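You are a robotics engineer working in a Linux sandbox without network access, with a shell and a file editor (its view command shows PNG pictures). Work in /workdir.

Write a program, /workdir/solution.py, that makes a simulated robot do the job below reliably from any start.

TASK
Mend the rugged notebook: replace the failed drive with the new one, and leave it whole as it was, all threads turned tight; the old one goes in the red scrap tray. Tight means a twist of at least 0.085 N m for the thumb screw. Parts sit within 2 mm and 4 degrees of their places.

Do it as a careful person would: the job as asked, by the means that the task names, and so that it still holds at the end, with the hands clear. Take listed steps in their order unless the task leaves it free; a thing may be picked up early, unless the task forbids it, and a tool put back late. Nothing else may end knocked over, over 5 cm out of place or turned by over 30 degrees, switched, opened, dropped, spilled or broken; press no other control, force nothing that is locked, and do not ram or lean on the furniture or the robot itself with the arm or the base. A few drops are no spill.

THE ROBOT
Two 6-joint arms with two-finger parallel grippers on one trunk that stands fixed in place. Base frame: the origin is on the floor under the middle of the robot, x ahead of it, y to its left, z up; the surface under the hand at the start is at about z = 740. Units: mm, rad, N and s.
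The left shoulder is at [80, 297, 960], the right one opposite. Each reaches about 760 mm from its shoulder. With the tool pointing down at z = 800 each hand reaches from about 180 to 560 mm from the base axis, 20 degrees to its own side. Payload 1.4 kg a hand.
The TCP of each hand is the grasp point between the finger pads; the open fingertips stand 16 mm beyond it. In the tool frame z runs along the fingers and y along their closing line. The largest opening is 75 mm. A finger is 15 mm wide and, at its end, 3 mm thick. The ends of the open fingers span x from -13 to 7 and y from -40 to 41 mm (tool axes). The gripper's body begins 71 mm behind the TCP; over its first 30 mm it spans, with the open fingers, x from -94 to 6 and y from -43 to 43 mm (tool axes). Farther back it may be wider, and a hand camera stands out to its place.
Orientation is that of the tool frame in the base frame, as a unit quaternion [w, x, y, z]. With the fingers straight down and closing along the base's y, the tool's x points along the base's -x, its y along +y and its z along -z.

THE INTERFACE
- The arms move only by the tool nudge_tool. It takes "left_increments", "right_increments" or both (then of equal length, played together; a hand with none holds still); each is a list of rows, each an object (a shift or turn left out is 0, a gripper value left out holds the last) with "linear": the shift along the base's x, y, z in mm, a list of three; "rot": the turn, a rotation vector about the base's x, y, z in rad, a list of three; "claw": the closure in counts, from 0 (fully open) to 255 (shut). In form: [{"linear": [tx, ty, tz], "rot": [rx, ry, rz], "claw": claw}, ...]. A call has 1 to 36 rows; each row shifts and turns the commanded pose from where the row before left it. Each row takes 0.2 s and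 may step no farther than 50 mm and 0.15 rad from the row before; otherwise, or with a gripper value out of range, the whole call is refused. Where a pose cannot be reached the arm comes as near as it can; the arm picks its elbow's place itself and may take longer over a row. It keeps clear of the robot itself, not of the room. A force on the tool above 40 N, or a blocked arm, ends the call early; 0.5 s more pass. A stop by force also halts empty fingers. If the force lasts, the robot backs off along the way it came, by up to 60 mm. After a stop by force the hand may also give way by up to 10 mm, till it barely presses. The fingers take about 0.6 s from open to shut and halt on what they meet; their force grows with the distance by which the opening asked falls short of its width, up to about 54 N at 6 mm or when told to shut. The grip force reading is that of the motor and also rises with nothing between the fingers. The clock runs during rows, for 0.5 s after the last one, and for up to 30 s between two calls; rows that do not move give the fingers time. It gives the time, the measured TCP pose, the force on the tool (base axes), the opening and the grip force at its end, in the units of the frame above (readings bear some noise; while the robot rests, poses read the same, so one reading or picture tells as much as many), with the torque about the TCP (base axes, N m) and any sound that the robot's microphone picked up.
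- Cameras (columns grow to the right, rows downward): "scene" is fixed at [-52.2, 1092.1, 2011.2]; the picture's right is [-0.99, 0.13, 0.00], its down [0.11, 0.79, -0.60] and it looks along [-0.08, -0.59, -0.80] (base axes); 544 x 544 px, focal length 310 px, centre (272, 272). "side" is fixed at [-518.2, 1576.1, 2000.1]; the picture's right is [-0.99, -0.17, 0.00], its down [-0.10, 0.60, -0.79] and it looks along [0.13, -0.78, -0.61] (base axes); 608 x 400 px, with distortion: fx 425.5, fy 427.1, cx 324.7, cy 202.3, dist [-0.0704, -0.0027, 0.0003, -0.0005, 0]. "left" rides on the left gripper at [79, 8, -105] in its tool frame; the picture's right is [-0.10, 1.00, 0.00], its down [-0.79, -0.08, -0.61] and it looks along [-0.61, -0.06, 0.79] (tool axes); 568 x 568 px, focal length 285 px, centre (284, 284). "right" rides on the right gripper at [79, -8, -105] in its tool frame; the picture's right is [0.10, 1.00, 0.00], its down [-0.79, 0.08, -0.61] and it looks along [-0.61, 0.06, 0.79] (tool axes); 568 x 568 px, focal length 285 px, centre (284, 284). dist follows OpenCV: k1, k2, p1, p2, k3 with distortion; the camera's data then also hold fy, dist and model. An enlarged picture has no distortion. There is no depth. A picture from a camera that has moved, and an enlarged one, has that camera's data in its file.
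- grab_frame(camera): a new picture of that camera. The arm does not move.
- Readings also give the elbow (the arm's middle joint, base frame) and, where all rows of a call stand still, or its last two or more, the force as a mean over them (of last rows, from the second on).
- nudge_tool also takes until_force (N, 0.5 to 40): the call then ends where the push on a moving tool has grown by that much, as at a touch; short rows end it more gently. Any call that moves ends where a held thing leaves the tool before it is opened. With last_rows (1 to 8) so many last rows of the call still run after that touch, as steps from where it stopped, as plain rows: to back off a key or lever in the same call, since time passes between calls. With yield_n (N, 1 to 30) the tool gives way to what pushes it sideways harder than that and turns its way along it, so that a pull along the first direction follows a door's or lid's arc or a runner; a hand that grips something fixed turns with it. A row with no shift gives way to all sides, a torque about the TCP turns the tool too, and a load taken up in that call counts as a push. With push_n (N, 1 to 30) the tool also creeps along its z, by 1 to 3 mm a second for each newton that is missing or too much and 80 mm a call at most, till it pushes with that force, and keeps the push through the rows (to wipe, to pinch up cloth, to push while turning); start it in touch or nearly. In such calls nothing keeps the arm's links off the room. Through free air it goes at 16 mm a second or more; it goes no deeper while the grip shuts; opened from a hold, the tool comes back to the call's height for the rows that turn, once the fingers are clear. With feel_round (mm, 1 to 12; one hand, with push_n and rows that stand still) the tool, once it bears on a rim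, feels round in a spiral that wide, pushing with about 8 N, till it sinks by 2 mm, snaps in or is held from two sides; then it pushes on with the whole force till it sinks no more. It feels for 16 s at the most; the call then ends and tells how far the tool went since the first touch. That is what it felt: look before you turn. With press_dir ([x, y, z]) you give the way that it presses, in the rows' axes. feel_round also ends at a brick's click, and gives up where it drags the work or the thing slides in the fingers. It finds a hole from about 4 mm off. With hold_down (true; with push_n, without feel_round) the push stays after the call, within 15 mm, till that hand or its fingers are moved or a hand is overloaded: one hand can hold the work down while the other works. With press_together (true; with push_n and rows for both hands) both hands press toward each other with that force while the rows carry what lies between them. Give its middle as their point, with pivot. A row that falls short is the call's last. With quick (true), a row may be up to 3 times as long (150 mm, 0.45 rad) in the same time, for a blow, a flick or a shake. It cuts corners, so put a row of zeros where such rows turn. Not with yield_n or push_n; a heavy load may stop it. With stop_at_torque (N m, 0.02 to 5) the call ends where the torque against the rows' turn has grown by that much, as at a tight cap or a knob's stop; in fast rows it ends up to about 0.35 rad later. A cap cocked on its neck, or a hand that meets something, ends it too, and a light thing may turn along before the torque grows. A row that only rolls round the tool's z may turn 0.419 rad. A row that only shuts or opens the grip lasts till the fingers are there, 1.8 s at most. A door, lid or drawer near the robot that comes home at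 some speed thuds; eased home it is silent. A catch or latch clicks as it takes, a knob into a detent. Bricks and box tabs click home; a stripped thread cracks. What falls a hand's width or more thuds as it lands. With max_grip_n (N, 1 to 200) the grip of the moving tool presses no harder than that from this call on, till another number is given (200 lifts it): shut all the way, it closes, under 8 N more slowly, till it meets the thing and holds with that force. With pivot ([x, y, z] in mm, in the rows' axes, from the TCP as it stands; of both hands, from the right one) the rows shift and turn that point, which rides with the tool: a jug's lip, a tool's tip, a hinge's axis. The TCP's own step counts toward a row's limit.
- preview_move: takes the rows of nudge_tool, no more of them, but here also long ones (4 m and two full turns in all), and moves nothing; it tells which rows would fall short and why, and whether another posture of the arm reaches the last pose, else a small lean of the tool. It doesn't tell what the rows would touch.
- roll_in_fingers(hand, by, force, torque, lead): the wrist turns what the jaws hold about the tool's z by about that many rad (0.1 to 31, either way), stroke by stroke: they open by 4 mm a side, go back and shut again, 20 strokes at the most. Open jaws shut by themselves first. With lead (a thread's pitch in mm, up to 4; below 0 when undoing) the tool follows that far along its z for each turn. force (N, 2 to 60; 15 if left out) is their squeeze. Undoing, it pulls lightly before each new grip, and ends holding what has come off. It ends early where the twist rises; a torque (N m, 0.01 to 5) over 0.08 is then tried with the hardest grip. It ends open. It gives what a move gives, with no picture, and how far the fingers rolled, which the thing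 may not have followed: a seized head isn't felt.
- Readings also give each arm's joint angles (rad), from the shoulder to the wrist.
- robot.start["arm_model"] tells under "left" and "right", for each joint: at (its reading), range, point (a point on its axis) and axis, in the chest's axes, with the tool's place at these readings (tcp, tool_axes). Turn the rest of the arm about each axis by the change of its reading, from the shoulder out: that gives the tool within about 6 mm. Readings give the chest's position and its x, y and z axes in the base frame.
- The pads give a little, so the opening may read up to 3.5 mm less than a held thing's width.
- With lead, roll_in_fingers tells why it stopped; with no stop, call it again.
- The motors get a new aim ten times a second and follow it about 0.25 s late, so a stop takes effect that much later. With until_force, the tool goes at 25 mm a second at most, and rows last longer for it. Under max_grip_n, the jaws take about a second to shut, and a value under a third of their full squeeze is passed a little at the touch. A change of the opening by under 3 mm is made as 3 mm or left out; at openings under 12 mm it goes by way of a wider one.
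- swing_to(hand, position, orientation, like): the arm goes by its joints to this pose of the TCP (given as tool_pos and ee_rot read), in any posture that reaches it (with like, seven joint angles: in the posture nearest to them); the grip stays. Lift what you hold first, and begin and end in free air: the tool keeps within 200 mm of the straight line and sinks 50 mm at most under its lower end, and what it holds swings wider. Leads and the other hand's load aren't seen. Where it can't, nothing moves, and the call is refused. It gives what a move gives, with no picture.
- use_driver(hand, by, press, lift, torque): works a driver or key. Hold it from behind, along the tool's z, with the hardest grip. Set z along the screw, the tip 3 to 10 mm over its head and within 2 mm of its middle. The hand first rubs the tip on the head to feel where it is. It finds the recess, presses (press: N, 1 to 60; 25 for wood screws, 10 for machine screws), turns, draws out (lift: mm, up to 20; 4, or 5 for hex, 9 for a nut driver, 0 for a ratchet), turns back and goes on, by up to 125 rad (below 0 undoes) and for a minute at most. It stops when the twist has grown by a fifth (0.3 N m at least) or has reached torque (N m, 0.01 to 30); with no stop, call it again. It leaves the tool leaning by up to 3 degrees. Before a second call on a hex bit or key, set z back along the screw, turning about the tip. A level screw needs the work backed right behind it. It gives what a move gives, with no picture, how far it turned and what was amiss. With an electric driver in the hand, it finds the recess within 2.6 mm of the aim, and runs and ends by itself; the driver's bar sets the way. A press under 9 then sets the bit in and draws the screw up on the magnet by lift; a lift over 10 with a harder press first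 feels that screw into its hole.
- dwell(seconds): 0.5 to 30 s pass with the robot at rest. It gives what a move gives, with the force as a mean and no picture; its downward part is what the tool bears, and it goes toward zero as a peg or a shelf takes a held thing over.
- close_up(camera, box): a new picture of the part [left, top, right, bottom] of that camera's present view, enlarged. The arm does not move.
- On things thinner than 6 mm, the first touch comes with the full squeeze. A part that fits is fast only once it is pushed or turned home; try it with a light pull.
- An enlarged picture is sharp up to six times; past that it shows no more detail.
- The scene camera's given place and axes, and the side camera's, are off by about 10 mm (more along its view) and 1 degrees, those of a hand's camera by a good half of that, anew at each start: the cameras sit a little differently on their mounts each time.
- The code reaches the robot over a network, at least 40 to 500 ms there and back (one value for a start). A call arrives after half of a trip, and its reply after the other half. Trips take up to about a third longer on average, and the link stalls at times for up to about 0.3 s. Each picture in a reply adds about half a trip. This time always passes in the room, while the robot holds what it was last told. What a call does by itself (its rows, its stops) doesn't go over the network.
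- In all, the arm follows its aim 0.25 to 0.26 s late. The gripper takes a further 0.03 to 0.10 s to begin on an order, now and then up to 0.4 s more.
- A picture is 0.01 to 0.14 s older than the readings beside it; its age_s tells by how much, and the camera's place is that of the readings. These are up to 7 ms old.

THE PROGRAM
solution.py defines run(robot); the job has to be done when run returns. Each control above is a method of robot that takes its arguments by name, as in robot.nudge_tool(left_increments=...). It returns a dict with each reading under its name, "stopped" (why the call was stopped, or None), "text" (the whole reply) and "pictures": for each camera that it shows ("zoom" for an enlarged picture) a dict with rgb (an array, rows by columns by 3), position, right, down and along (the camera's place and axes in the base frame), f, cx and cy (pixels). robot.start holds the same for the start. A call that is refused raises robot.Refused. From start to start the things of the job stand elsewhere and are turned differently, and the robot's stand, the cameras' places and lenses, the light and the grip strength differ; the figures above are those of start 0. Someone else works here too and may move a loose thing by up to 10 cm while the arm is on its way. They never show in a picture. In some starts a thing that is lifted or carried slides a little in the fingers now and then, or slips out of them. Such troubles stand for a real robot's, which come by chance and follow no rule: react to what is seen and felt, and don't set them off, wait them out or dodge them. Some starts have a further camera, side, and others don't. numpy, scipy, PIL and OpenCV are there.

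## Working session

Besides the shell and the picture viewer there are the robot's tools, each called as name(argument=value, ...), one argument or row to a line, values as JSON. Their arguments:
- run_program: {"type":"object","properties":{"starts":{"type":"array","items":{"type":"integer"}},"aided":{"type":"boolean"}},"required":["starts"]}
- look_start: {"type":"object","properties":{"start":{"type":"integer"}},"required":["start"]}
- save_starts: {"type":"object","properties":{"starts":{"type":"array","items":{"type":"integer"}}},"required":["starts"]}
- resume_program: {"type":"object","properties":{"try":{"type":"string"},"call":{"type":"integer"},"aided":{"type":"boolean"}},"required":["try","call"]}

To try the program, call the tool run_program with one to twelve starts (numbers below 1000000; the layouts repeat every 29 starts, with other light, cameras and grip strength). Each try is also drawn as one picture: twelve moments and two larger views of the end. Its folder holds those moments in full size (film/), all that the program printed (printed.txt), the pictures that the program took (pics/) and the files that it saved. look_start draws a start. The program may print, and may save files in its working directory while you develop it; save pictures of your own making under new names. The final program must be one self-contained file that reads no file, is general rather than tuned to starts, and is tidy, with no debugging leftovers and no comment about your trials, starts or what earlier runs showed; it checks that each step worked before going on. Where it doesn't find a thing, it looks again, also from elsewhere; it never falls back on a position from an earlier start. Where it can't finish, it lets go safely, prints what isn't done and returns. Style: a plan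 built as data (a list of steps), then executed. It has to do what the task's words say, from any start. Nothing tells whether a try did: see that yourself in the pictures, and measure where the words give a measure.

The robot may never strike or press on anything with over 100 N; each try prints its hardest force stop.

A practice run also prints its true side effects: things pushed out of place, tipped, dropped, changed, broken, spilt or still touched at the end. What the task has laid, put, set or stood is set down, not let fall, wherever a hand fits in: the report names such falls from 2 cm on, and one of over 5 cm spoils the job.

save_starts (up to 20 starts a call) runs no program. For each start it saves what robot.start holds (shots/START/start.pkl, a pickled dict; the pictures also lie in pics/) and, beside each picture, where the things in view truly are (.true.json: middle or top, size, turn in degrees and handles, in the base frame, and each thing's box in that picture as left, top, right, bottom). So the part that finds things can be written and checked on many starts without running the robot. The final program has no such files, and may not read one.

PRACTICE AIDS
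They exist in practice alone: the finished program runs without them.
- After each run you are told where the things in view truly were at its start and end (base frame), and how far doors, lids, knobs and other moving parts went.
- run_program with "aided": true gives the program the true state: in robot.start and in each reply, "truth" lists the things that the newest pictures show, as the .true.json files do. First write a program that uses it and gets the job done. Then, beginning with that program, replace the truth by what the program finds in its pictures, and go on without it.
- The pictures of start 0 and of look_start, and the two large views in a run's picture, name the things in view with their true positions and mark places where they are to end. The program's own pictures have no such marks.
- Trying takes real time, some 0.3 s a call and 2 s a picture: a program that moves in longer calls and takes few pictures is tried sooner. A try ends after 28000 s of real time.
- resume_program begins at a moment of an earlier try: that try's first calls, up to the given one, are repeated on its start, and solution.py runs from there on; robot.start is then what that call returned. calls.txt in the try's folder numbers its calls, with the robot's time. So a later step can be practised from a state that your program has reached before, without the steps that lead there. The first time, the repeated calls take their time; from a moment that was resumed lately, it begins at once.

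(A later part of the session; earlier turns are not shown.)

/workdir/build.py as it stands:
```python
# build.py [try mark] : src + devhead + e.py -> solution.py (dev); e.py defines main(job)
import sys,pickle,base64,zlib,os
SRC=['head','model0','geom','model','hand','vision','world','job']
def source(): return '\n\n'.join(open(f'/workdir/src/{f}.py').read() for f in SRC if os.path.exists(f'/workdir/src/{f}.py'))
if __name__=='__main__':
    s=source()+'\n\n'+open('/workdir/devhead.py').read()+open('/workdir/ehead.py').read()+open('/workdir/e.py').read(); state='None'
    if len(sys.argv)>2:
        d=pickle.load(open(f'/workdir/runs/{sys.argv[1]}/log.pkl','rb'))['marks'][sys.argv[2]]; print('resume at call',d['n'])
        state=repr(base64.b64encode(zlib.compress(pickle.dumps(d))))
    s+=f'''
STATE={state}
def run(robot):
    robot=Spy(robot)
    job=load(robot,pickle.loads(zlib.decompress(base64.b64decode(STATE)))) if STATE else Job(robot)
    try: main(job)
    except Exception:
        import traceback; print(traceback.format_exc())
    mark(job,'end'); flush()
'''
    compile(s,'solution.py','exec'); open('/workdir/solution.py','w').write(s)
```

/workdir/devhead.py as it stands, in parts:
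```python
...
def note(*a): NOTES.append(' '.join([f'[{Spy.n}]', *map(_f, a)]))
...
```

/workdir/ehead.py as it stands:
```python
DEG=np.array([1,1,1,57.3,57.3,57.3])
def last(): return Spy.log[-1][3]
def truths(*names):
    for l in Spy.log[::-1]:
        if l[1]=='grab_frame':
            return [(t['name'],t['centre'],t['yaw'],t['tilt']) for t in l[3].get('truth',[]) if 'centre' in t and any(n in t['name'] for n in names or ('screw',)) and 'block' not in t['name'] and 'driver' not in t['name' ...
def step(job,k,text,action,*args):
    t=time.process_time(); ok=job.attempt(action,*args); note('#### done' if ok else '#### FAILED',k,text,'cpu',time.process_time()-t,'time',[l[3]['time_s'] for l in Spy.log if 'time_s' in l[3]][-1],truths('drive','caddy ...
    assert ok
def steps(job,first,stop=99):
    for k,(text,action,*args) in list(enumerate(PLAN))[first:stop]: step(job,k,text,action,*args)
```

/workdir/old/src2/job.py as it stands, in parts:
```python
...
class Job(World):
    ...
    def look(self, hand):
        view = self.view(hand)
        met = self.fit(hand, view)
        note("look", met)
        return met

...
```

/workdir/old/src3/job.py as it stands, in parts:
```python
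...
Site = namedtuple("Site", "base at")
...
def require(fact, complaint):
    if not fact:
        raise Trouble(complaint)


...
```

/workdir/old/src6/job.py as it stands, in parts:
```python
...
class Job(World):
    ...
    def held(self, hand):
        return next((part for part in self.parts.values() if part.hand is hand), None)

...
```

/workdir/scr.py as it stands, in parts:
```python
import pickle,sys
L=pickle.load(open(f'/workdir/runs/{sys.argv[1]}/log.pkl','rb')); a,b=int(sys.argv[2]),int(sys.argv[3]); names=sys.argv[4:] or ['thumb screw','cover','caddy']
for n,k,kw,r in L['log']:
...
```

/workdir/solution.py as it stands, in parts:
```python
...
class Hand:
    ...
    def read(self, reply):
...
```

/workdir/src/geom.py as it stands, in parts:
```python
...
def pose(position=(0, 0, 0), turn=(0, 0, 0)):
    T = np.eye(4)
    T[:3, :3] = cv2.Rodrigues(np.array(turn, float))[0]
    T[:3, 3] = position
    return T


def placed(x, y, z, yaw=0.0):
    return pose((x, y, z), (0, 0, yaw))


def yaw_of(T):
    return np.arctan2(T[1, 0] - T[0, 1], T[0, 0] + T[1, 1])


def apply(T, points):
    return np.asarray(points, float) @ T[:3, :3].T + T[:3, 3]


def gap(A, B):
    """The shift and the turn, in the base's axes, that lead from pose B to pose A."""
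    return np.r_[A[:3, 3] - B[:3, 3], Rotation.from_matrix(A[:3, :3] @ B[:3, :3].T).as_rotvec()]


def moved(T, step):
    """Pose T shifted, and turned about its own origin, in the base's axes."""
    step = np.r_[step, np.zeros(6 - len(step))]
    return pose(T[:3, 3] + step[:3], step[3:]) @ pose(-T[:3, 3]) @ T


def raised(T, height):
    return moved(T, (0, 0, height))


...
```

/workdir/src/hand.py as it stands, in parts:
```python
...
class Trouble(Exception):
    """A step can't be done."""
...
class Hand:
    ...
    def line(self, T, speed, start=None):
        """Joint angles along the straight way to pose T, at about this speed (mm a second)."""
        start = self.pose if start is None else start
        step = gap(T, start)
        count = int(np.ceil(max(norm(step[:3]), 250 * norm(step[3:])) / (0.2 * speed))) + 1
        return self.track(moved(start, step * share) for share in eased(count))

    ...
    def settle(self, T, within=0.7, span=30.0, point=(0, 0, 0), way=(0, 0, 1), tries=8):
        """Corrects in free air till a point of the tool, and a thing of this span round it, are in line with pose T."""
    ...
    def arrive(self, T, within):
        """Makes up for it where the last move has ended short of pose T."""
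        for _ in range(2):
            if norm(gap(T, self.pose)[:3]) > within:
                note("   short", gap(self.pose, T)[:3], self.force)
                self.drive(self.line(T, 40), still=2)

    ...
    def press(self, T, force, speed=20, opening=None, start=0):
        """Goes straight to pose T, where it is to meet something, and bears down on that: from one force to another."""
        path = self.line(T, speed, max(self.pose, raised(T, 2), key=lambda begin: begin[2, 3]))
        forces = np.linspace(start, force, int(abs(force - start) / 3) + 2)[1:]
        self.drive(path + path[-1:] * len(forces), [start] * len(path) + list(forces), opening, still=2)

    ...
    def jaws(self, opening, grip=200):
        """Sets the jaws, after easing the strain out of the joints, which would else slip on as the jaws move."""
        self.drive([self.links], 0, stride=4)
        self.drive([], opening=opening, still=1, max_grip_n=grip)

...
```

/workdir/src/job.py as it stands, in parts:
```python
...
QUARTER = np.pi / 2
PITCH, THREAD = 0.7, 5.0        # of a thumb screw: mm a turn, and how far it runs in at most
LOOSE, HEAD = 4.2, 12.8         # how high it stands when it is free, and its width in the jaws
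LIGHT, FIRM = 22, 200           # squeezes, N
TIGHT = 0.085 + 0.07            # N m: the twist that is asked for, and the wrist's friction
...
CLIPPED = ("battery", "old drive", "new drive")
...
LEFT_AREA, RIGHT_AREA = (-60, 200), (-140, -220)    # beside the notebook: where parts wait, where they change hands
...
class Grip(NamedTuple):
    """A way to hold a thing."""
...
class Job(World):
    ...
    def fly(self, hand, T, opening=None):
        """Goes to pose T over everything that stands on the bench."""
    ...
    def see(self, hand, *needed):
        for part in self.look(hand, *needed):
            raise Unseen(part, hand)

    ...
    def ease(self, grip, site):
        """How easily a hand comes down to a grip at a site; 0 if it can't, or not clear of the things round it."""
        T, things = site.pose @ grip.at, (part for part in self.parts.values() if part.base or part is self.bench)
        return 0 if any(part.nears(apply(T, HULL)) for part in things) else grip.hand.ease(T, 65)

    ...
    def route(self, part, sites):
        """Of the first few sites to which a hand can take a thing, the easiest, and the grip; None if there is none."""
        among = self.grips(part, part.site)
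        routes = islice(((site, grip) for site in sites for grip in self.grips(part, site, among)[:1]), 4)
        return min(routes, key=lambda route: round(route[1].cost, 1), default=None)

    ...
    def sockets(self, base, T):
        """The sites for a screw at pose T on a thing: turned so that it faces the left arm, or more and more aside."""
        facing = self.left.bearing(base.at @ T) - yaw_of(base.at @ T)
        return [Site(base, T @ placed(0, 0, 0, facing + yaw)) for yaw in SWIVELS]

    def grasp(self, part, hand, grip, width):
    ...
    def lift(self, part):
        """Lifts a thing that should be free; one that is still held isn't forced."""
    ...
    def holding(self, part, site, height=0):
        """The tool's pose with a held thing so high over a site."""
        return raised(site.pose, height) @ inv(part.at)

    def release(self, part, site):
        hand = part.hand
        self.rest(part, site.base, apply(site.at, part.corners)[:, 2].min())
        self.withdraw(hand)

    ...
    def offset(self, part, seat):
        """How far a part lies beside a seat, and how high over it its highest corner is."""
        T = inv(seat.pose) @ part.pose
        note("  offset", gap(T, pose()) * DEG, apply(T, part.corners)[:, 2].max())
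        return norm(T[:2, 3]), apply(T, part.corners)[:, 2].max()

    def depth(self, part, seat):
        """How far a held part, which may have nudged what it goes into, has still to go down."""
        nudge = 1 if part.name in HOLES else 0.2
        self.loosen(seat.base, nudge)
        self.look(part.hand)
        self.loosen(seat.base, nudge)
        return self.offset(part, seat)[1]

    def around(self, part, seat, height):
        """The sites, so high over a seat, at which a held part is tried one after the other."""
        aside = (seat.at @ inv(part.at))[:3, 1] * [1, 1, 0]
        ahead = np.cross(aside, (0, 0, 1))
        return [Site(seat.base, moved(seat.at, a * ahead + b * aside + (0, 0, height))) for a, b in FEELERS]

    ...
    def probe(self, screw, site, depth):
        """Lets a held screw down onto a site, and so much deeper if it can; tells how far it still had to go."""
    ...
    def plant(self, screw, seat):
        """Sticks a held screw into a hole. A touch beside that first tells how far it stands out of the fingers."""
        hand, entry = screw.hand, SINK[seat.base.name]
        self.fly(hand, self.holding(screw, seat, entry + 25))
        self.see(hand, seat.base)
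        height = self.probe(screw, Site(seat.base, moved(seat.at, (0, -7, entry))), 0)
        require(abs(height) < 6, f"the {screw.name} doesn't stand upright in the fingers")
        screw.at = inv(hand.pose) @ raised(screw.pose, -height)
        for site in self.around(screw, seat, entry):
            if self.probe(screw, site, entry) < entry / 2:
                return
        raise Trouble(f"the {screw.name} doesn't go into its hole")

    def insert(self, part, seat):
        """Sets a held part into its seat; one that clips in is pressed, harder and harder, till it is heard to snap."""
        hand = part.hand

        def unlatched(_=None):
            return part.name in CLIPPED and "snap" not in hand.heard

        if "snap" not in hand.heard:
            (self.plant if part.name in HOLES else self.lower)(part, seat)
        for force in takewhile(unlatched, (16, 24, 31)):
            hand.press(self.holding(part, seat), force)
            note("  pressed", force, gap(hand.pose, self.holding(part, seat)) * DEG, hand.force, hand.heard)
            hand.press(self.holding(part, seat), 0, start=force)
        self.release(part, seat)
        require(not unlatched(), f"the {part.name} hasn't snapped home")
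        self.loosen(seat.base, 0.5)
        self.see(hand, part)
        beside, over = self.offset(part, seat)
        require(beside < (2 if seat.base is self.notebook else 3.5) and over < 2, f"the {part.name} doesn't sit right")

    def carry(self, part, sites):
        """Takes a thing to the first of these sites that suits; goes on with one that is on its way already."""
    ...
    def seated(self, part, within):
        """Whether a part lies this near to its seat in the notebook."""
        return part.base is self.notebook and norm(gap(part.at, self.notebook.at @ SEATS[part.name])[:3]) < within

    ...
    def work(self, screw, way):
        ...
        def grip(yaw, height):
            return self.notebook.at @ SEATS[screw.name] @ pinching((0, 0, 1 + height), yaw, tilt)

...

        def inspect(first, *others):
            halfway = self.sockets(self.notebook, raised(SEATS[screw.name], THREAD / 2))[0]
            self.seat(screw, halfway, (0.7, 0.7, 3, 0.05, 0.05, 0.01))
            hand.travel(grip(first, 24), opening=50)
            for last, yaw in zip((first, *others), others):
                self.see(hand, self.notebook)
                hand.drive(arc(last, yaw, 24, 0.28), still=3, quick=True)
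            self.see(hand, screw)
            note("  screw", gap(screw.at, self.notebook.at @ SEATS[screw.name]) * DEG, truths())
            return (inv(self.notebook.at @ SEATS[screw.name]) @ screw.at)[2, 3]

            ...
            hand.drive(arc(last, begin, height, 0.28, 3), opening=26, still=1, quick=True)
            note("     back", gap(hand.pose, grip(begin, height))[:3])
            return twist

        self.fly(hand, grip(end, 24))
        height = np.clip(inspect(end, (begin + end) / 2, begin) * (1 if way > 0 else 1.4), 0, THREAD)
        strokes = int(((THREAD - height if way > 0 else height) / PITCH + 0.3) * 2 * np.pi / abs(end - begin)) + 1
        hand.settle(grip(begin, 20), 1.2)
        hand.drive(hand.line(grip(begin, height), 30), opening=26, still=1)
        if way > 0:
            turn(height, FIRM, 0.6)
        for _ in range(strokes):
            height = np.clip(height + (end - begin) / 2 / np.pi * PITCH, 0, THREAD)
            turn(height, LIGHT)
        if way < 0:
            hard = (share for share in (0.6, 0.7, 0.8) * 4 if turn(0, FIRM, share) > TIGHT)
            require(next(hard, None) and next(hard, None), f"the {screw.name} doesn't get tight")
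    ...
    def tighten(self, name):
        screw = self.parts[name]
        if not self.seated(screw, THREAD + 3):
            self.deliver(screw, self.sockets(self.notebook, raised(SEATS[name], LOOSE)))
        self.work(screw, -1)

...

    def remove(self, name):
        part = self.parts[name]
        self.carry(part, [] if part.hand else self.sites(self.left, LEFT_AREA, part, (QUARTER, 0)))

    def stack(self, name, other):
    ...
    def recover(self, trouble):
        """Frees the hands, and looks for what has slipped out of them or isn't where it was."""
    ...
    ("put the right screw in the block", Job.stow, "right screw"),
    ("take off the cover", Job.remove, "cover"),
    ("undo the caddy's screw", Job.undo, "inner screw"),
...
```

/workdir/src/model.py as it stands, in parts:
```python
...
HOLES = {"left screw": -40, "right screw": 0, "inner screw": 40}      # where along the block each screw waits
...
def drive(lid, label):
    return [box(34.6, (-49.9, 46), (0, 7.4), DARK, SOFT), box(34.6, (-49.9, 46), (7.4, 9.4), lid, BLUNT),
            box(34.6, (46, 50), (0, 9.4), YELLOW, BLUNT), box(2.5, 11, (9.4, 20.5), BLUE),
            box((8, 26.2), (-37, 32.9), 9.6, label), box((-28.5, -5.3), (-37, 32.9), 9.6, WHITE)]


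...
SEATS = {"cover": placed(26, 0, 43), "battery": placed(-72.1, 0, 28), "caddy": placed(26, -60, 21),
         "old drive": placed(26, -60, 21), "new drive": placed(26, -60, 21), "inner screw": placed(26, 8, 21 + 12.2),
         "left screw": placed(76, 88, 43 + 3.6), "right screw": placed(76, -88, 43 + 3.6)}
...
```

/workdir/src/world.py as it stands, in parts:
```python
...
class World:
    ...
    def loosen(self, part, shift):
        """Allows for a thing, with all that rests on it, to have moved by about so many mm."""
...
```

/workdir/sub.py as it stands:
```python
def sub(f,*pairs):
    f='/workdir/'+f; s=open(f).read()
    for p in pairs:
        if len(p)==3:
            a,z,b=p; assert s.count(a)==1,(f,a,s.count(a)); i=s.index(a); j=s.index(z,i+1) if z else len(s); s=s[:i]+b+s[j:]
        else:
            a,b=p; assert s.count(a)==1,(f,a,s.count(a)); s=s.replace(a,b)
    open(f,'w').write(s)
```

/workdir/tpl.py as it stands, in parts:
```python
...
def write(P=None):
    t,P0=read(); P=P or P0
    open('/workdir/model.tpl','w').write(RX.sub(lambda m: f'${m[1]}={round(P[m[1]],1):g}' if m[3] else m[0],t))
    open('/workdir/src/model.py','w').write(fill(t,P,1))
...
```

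```bash
cd /workdir && grep -a -E "RESULT|Trace|Error|shut|in hand" runs/053_*/notes.txt | cut -d' ' -f2- | sort -s -k3,3 -k2,2 | cut -c1-120; python build.py 047_start104 3
```

```text
RESULT A 0 [ 2.3  -1.03  0.35 -0.18 -0.07  0.19] [ 2.37 -1.05  7.13] [1]
RESULT A 0 [-0.36 -0.82  0.41 -0.17 -0.09 -0.18] [ 3.66 -1.99  2.32] [1]
RESULT A 0 [ 1.57 -0.5   0.32 -0.04 -0.25  0.23] [ 3.35 -1.36  6.21] [1]
RESULT A 0 [ 0.14 -0.4   0.15  0.07  0.22 -0.13] [-1.99  1.31  6.08] [0]
RESULT A 0 [ 0.21 -0.35  0.22  0.38 -0.02 -0.33] [-3.29  1.77  4.81] [1]
RESULT B 0 [ 1.71 -0.38  0.25  0.04  0.68 -0.14] [ 0.29 -0.17  4.26] [0]
RESULT B 0 [-0.35 -0.42  0.26 -0.05  0.77  0.17] [ 3.7  -1.48  4.26] [0]
RESULT B 0 [-0.79 -0.5   0.17 -0.    0.81 -0.25] [0.65 0.11 6.16] [0]
RESULT B 0 [ 0.59 -0.65  0.16 -0.02  0.95  0.1 ] [-0.28  0.12  7.35] [0]
RESULT B 0 [-0.84  0.06  0.27 -0.52  0.67  0.14] [ 2.32 -0.94  6.89] [1]
RESULT A 3.80 [ 0.43  0.88  0.31  0.12 -0.22 -0.07] [ 1.91 -1.33  2.78] [0]
RESULT A 3.80 [ 1.5   1.27  4.07  0.14 -0.33  0.5 ] [ 2.87 -1.04  4.81] [0]
RESULT A 3.80 [-1.43 -0.35  0.91  0.1   0.18 -0.34] [ 0.53 -0.84  7.22] [0]
RESULT A 3.80 [ 1.33  0.08  5.09 -0.05 -0.46 -0.1 ] [ 2.42 -1.38  4.94] [1]
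RESULT A 3.80 [-0.36  0.52  0.98  0.01 -0.06  0.12] [ 0.56 -0.77  3.16] [0]
RESULT A 3.80 [-0.63  0.59  0.94 -0.04 -0.06  0.33] [ 0.76 -0.49  2.19] [0]
RESULT B 3.80 [ 0.67  0.41  0.04  0.01  0.06 -0.38] [ 0.53 -0.5   6.18] [0]
RESULT B 3.80 [-0.09  0.48  0.72  0.63  0.5   0.21] [-3.71  1.95  4.54] [0]
RESULT B 3.80 [ 1.89  0.05  4.58  0.03  0.18 -0.07] [ 0.32 -0.21  7.85] [0]
RESULT B 3.80 [ 1.99 -0.16  4.63 -0.02 -0.33 -0.02] [ 2.8  -1.28  6.24] [1]
RESULT B 3.80 [0.15 0.18 0.53 0.04 0.46 0.03] [-1.39  0.34  5.08] [0]
RESULT B 3.80 [-0.67  0.6   0.86  0.08  0.83 -0.  ] [ 0.44 -0.25  5.95] [0]
  shut 12.20 [-2.34  0.93 -2.29  0.14  0.3   0.04]
  in hand [-3.25  0.   -1.25]
resume at call 123
```

```bash
cd /workdir && python - <<'E'
from sub import sub
sub('src/job.py',('''        def inspect(first, *others):
''','''        def inspect(first, *others):
            """How high the screw stands; one that doesn't show upright in its hole counts as not yet turned."""
'''),('''            self.see(hand, screw)
            note("  screw"''','''            if self.look(hand, screw):
                return 0 if way > 0 else THREAD
            note("  screw"'''),
('''hand.drive(hand.line(grip(begin, height), 30), opening=26, still=1)''','''hand.drive(hand.line(grip(begin, height), 30), opening=42, still=1)'''),
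('''        if not self.seated(screw, THREAD + 3):
''','''        if screw.base is not self.notebook:
'''),
('''    def remove(self, name):
        part = self.parts[name]
        self.carry(part, [] if part.hand else self.sites(self.left, LEFT_AREA, part, (QUARTER, 0)))
''','''    def remove(self, name, neighbour=None):
        """Lays a part beside the notebook; a neighbour that leaves it no room there is first laid anew."""
        part = self.parts[name]
        sites = [] if self.held(self.left) else self.sites(self.left, LEFT_AREA, part, (QUARTER, 0))
        if neighbour and not part.hand and not self.route(part, sites):
            self.remove(neighbour)
            return self.remove(name)
        self.carry(part, sites)
'''),
('''Job.remove, "cover")''','''Job.remove, "cover", "battery")'''))
E
grep -n "seated" src/*.py
cat > e.py <<'E'
def main(job):
    screw=next(p for p in map(job.parts.get,HOLES) if p.base is job.notebook); hand=job.left
    for lean in (0.5,0.35,0.55):
        screw.goal,grip=job.route(screw,job.sockets(job.notebook,raised(SEATS[screw.name],LOOSE)))
        seat=screw.goal; note('tilt',np.arccos(-grip.at[2,2]))
        job.grasp(screw,hand,grip.at,grip.width); job.lift(screw)
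        site=Site(job.notebook,seat.at@pose((0,0,-4.2-1.5),(0,-lean,0))@pose((0,0,8)))
        job.fly(hand,job.holding(screw,site,25)); job.look(hand)
        for s in job.around(screw,site,2.5):
            job.probe(screw,s,2.5); tip=apply(inv(seat.pose)@screw.pose,(0,0,-8))+(0,0,4.2); note('TIP',tip)
            if tip[2]<-0.8: break
        job.release(screw,seat); job.loosen(job.notebook,.5); job.look(hand,screw); note('LEFT',lean,truths())
        step(job,f't{lean}','tighten',Job.tighten,screw.name)
        step(job,f'u{lean}','undo',Job.undo,screw.name)
E
python build.py 050_start80 8
```

```text
src/job.py:379:            clipped = part.name in CLIPPED and self.seated(part, 10)
src/job.py:384:    def seated(self, part, within):
resume at call 339
```

resume_program(
  try="050_start80",
  call=339,
  aided=true,
)

```text
start 80: the program ran to its end; ended at 3124 s after 679 calls; force stops 0; side effects: wl caddy is still touched; picture: runs/054_start80/film.png
truly, at the start (base frame, mm): service cover middle [461.0, 165.0, 789.0], turned -90.0 degrees; drive middle [302.0, -78.0, 750.0], turned -25.0 degrees; clip-in battery middle [373.0, 165.0, 782.0], turned -90.0 degrees; thumb screw middle [511.0, 253.0, 786.0], turned -90.0 degrees; thumb screw middle [511.0, 77.0, 786.0], turned -90.0 degrees; red scrap tray top [560.0, -120.0, 744.0], turned -93.0 degrees; rugged notebook middle [435.0, 165.0, 771.0], turned -90.0 degrees; screw block middle [410.0, -100.0, 748.0], turned -90.0 degrees; steel thumb nut middle [281.0, -365.0, 757.0], turned 90.0 degrees; red scrap tray middle [560.0, -120.0, 752.0], turned -93.0 degrees; cooler clip middle [329.0, -365.0, 762.0], turned -90.0 degrees; notebook leaflet middle [676.0, 188.0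, 873.0], turned -91.0 degrees; steel thumb nut middle [281.0, -411.0, 757.0], turned 90.0 degrees; cooler clip middle [329.0, -410.0, 762.0], turned -90.0 degrees; parts block middle [305.0, -435.0, 746.0], turned -90.0 degrees
truly, at the end (base frame, mm): steel caddy middle [461.0, 119.0, 771.0], turned -91.0 degrees; service cover middle [385.0, 511.0, 746.0], turned 0.0 degrees; drive middle [302.0, -78.0, 750.0], turned -25.0 degrees; clip-in battery middle [378.0, 401.0, 754.0], turned 0.0 degrees; thumb screw middle [439.0, 171.0, 771.0], turned 174.0 degrees; thumb screw middle [408.0, -138.0, 756.0], turned -161.0 degrees; thumb screw middle [408.0, -98.0, 756.0], turned -152.0 degrees; failed drive middle [461.0, 105.0, 771.0], turned -90.0 degrees; red scrap tray top [560.0, -120.0, 744.0], turned -93.0 degrees; rugged notebook middle [435.0, 165.0, 771.0], turned -90.0 degrees; notebook leaflet middle [676.0, 188.0, 873.0], turned -91.0 degrees; cooler clip middle [329.0, -410.0, 762.0], turned -90.0 degrees; cooler clip middle [329.0, -365.0, 762.0], turned -90.0 degrees; steel thumb nut middle [281.0, -411.0, 757.0], turned 90.0 degrees; beeper middle [329.0, -455.0, 754.0], turned -90.0 degrees; steel thumb nut middle [281.0, -457.0, 757.0], turned 90.0 degrees
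the inner screw doesn't get tight
the inner screw doesn't get tight
the inner screw hasn't run its whole way
the inner screw doesn't get tight
the fingers have missed the inner screw
the fingers have missed the inner screw
the fingers have missed the inner screw
the fingers have missed the inner screw
the fingers have missed the inner screw
the fingers have missed the inner screw
the fingers have missed the inner screw
the fingers have missed the inner screw
^^^^^^^^^^^^^^^^^^^^^^^^^^^^^^^^^^^
  File "solution.py", line 1651, in step
    assert ok
           ^^
AssertionError
```

```bash
cd /workdir && grep -a -v -E "look|align|turn|back|screwed|loosened|without|short|mark|offset" runs/054_*/notes.txt | sed "s/'thumb screw', //g" | cut -c1-210 | head -50
```

```text
[339] tilt 0.25
[345]   at grip [-1.56  0.06 -0.88 -0.13  0.21  0.4 ] [-0.19 -0.24  1.56]
[350]   shut 12.50 [-1.37  0.41 -1.43 -0.08  0.25  0.47]
[350]   in hand [-1.81  0.   -1.03]
[351]   lifted [-0.26  0.01 14.54  0.01  0.05  0.01] [-0.59  0.05 -2.39]
[367] TIP [-0.27  0.27 -2.81]
[372] LEFT 0.50 [([457.0, 174.0, 777.0], -128.0, 34), ([408.0, -138.0, 756.0], -161.0, 0)]
[372] stroke 0.25 1.20 -1.80
the inner screw doesn't get tight
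[443] stroke 0.25 1.20 -1.80
[451]   screw [  3.11  -2.58   0.41   0.15   1.03 -17.32] [([462.0, 170.0, 777.0], 163.0, 32), ([408.0, -138.0, 756.0], -161.0, 0)]
the inner screw doesn't get tight
[493] stroke 0.25 1.20 -1.80
[501]   screw [  0.02  -0.1    1.47  -0.07  -0.45 -17.36] [([461.0, 173.0, 775.0], 37.0, 0), ([408.0, -138.0, 756.0], -161.0, 0)]
[526]   screw [  0.03  -0.01  -0.2    0.13  -0.14 -17.38] [([461.0, 173.0, 773.0], 128.0, 0), ([408.0, -138.0, 756.0], -161.0, 0), ([408.0, -98.0, 756.0], -152.0, 0)]
[526] #### done t0.5 tighten cpu 29.05 time 1556.30 [('steel caddy', [460.0, 119.0, 771.0], -89.0, 0), ('service cover', [385.0, 511.0, 746.0], 0.0, 0), ('drive', [302.0, -78.0, 750.0], -25.0, 0), ('clip-in bat
[526] stroke 0.25 -1.80 1.20
[534]   screw [  0.11  -0.08  -0.12   0.35  -0.48 -17.39] [([461.0, 173.0, 773.0], 128.0, 0), ([408.0, -138.0, 756.0], -161.0, 0), ([408.0, -98.0, 756.0], -152.0, 0)]
[575]   screw [ -0.02  -0.08  -0.15  -0.18  -0.31 -17.38] [([461.0, 173.0, 773.0], 145.0, 0), ([408.0, -138.0, 756.0], -161.0, 0)]
the inner screw hasn't run its whole way
[581] stroke 0.25 -1.80 1.20
[588]   screw [  0.03  -0.1   -0.1    0.49  -0.71 -17.4 ] [([461.0, 173.0, 773.0], 145.0, 0), ([408.0, -138.0, 756.0], -161.0, 0), ([408.0, -98.0, 756.0], -152.0, 0)]
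[629]   screw [  0.16  -0.21   3.93   0.43   0.23 -17.42] [([461.0, 173.0, 778.0], 64.0, 0), ([408.0, -138.0, 756.0], -161.0, 0)]
[629] #### done u0.5 undo cpu 14.50 time 1931.40 [('steel caddy', [460.0, 119.0, 771.0], -90.0, 0), ('service cover', [385.0, 511.0, 746.0], 0.0, 0), ('drive', [302.0, -78.0, 750.0], -25.0, 0), ('clip-in batter
[629] tilt 0.25
[635]   at grip [-0.85  0.2   0.33  0.06  0.29 -0.09] [-0.21  0.42  1.35]
[640]   shut 12.20 [-1.53  0.33  0.43  0.14  0.71 -0.15]
[640]   in hand [-1.64  0.    0.81]
[641]   lifted [ 0.05 -0.01 15.67 -0.08 -0.26  0.01] [-0.07  0.07 -2.03]
[662] TIP [-0.83  0.37 -2.46]
[667] LEFT 0.35 [([456.0, 174.0, 777.0], 62.0, 35), ([408.0, -138.0, 756.0], -161.0, 0)]
[667] stroke 0.25 1.20 -1.80
the inner screw doesn't get tight
[739] stroke 0.25 1.20 -1.80
[746]   screw [  0.05  -0.03   1.42  -0.29  -0.4  -17.4 ] [([461.0, 173.0, 775.0], 5.0, 0), ([408.0, -138.0, 756.0], -161.0, 0)]
[774]   screw [  0.05  -0.11  -0.19   0.48  -0.2  -17.4 ] [([461.0, 173.0, 773.0], -173.0, 0), ([408.0, -138.0, 756.0], -161.0, 0), ([408.0, -98.0, 756.0], -152.0, 0)]
[774] #### done t0.35 tighten cpu 16.70 time 2393.70 [('steel caddy', [461.0, 119.0, 771.0], -90.0, 0), ('service cover', [385.0, 511.0, 746.0], 0.0, 0), ('drive', [302.0, -78.0, 750.0], -25.0, 0), ('clip-in ba
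[774] stroke 0.25 -1.80 1.20
[782]   screw [ -0.02  -0.16  -0.08   0.45  -0.79 -17.44] [([461.0, 173.0, 773.0], -173.0, 0), ([408.0, -138.0, 756.0], -161.0, 0), ([408.0, -98.0, 756.0], -152.0, 0)]
[823]   screw [  0.03  -0.14   3.84   0.4    0.09 -17.47] [([461.0, 173.0, 778.0], 135.0, 0), ([408.0, -138.0, 756.0], -161.0, 0)]
[823] #### done u0.35 undo cpu 8.25 time 2578.90 [('steel caddy', [460.0, 119.0, 771.0], -89.0, 0), ('service cover', [385.0, 511.0, 746.0], 0.0, 0), ('drive', [302.0, -78.0, 750.0], -25.0, 0), ('clip-in batter
[823] tilt 0.25
[828]   at grip [-0.21  0.84 -0.26  0.15  0.27 -0.14] [-0.09  0.36  1.25]
[833]   shut 12.50 [-0.82  0.96 -0.46  0.13  0.57 -0.13]
[833]   in hand [-1.34  0.   -0.17]
[834]   lifted [ 0.14 -0.13 15.62  0.05  0.15  0.  ] [ 1.12 -0.34 -2.18]
[847] TIP [-0.4  -0.1  -2.36]
[852] LEFT 0.55 [([457.0, 174.0, 777.0], 131.0, 34), ([408.0, -138.0, 756.0], -161.0, 0)]
[852] stroke 0.25 1.19 -1.81
the fingers have missed the inner screw
```

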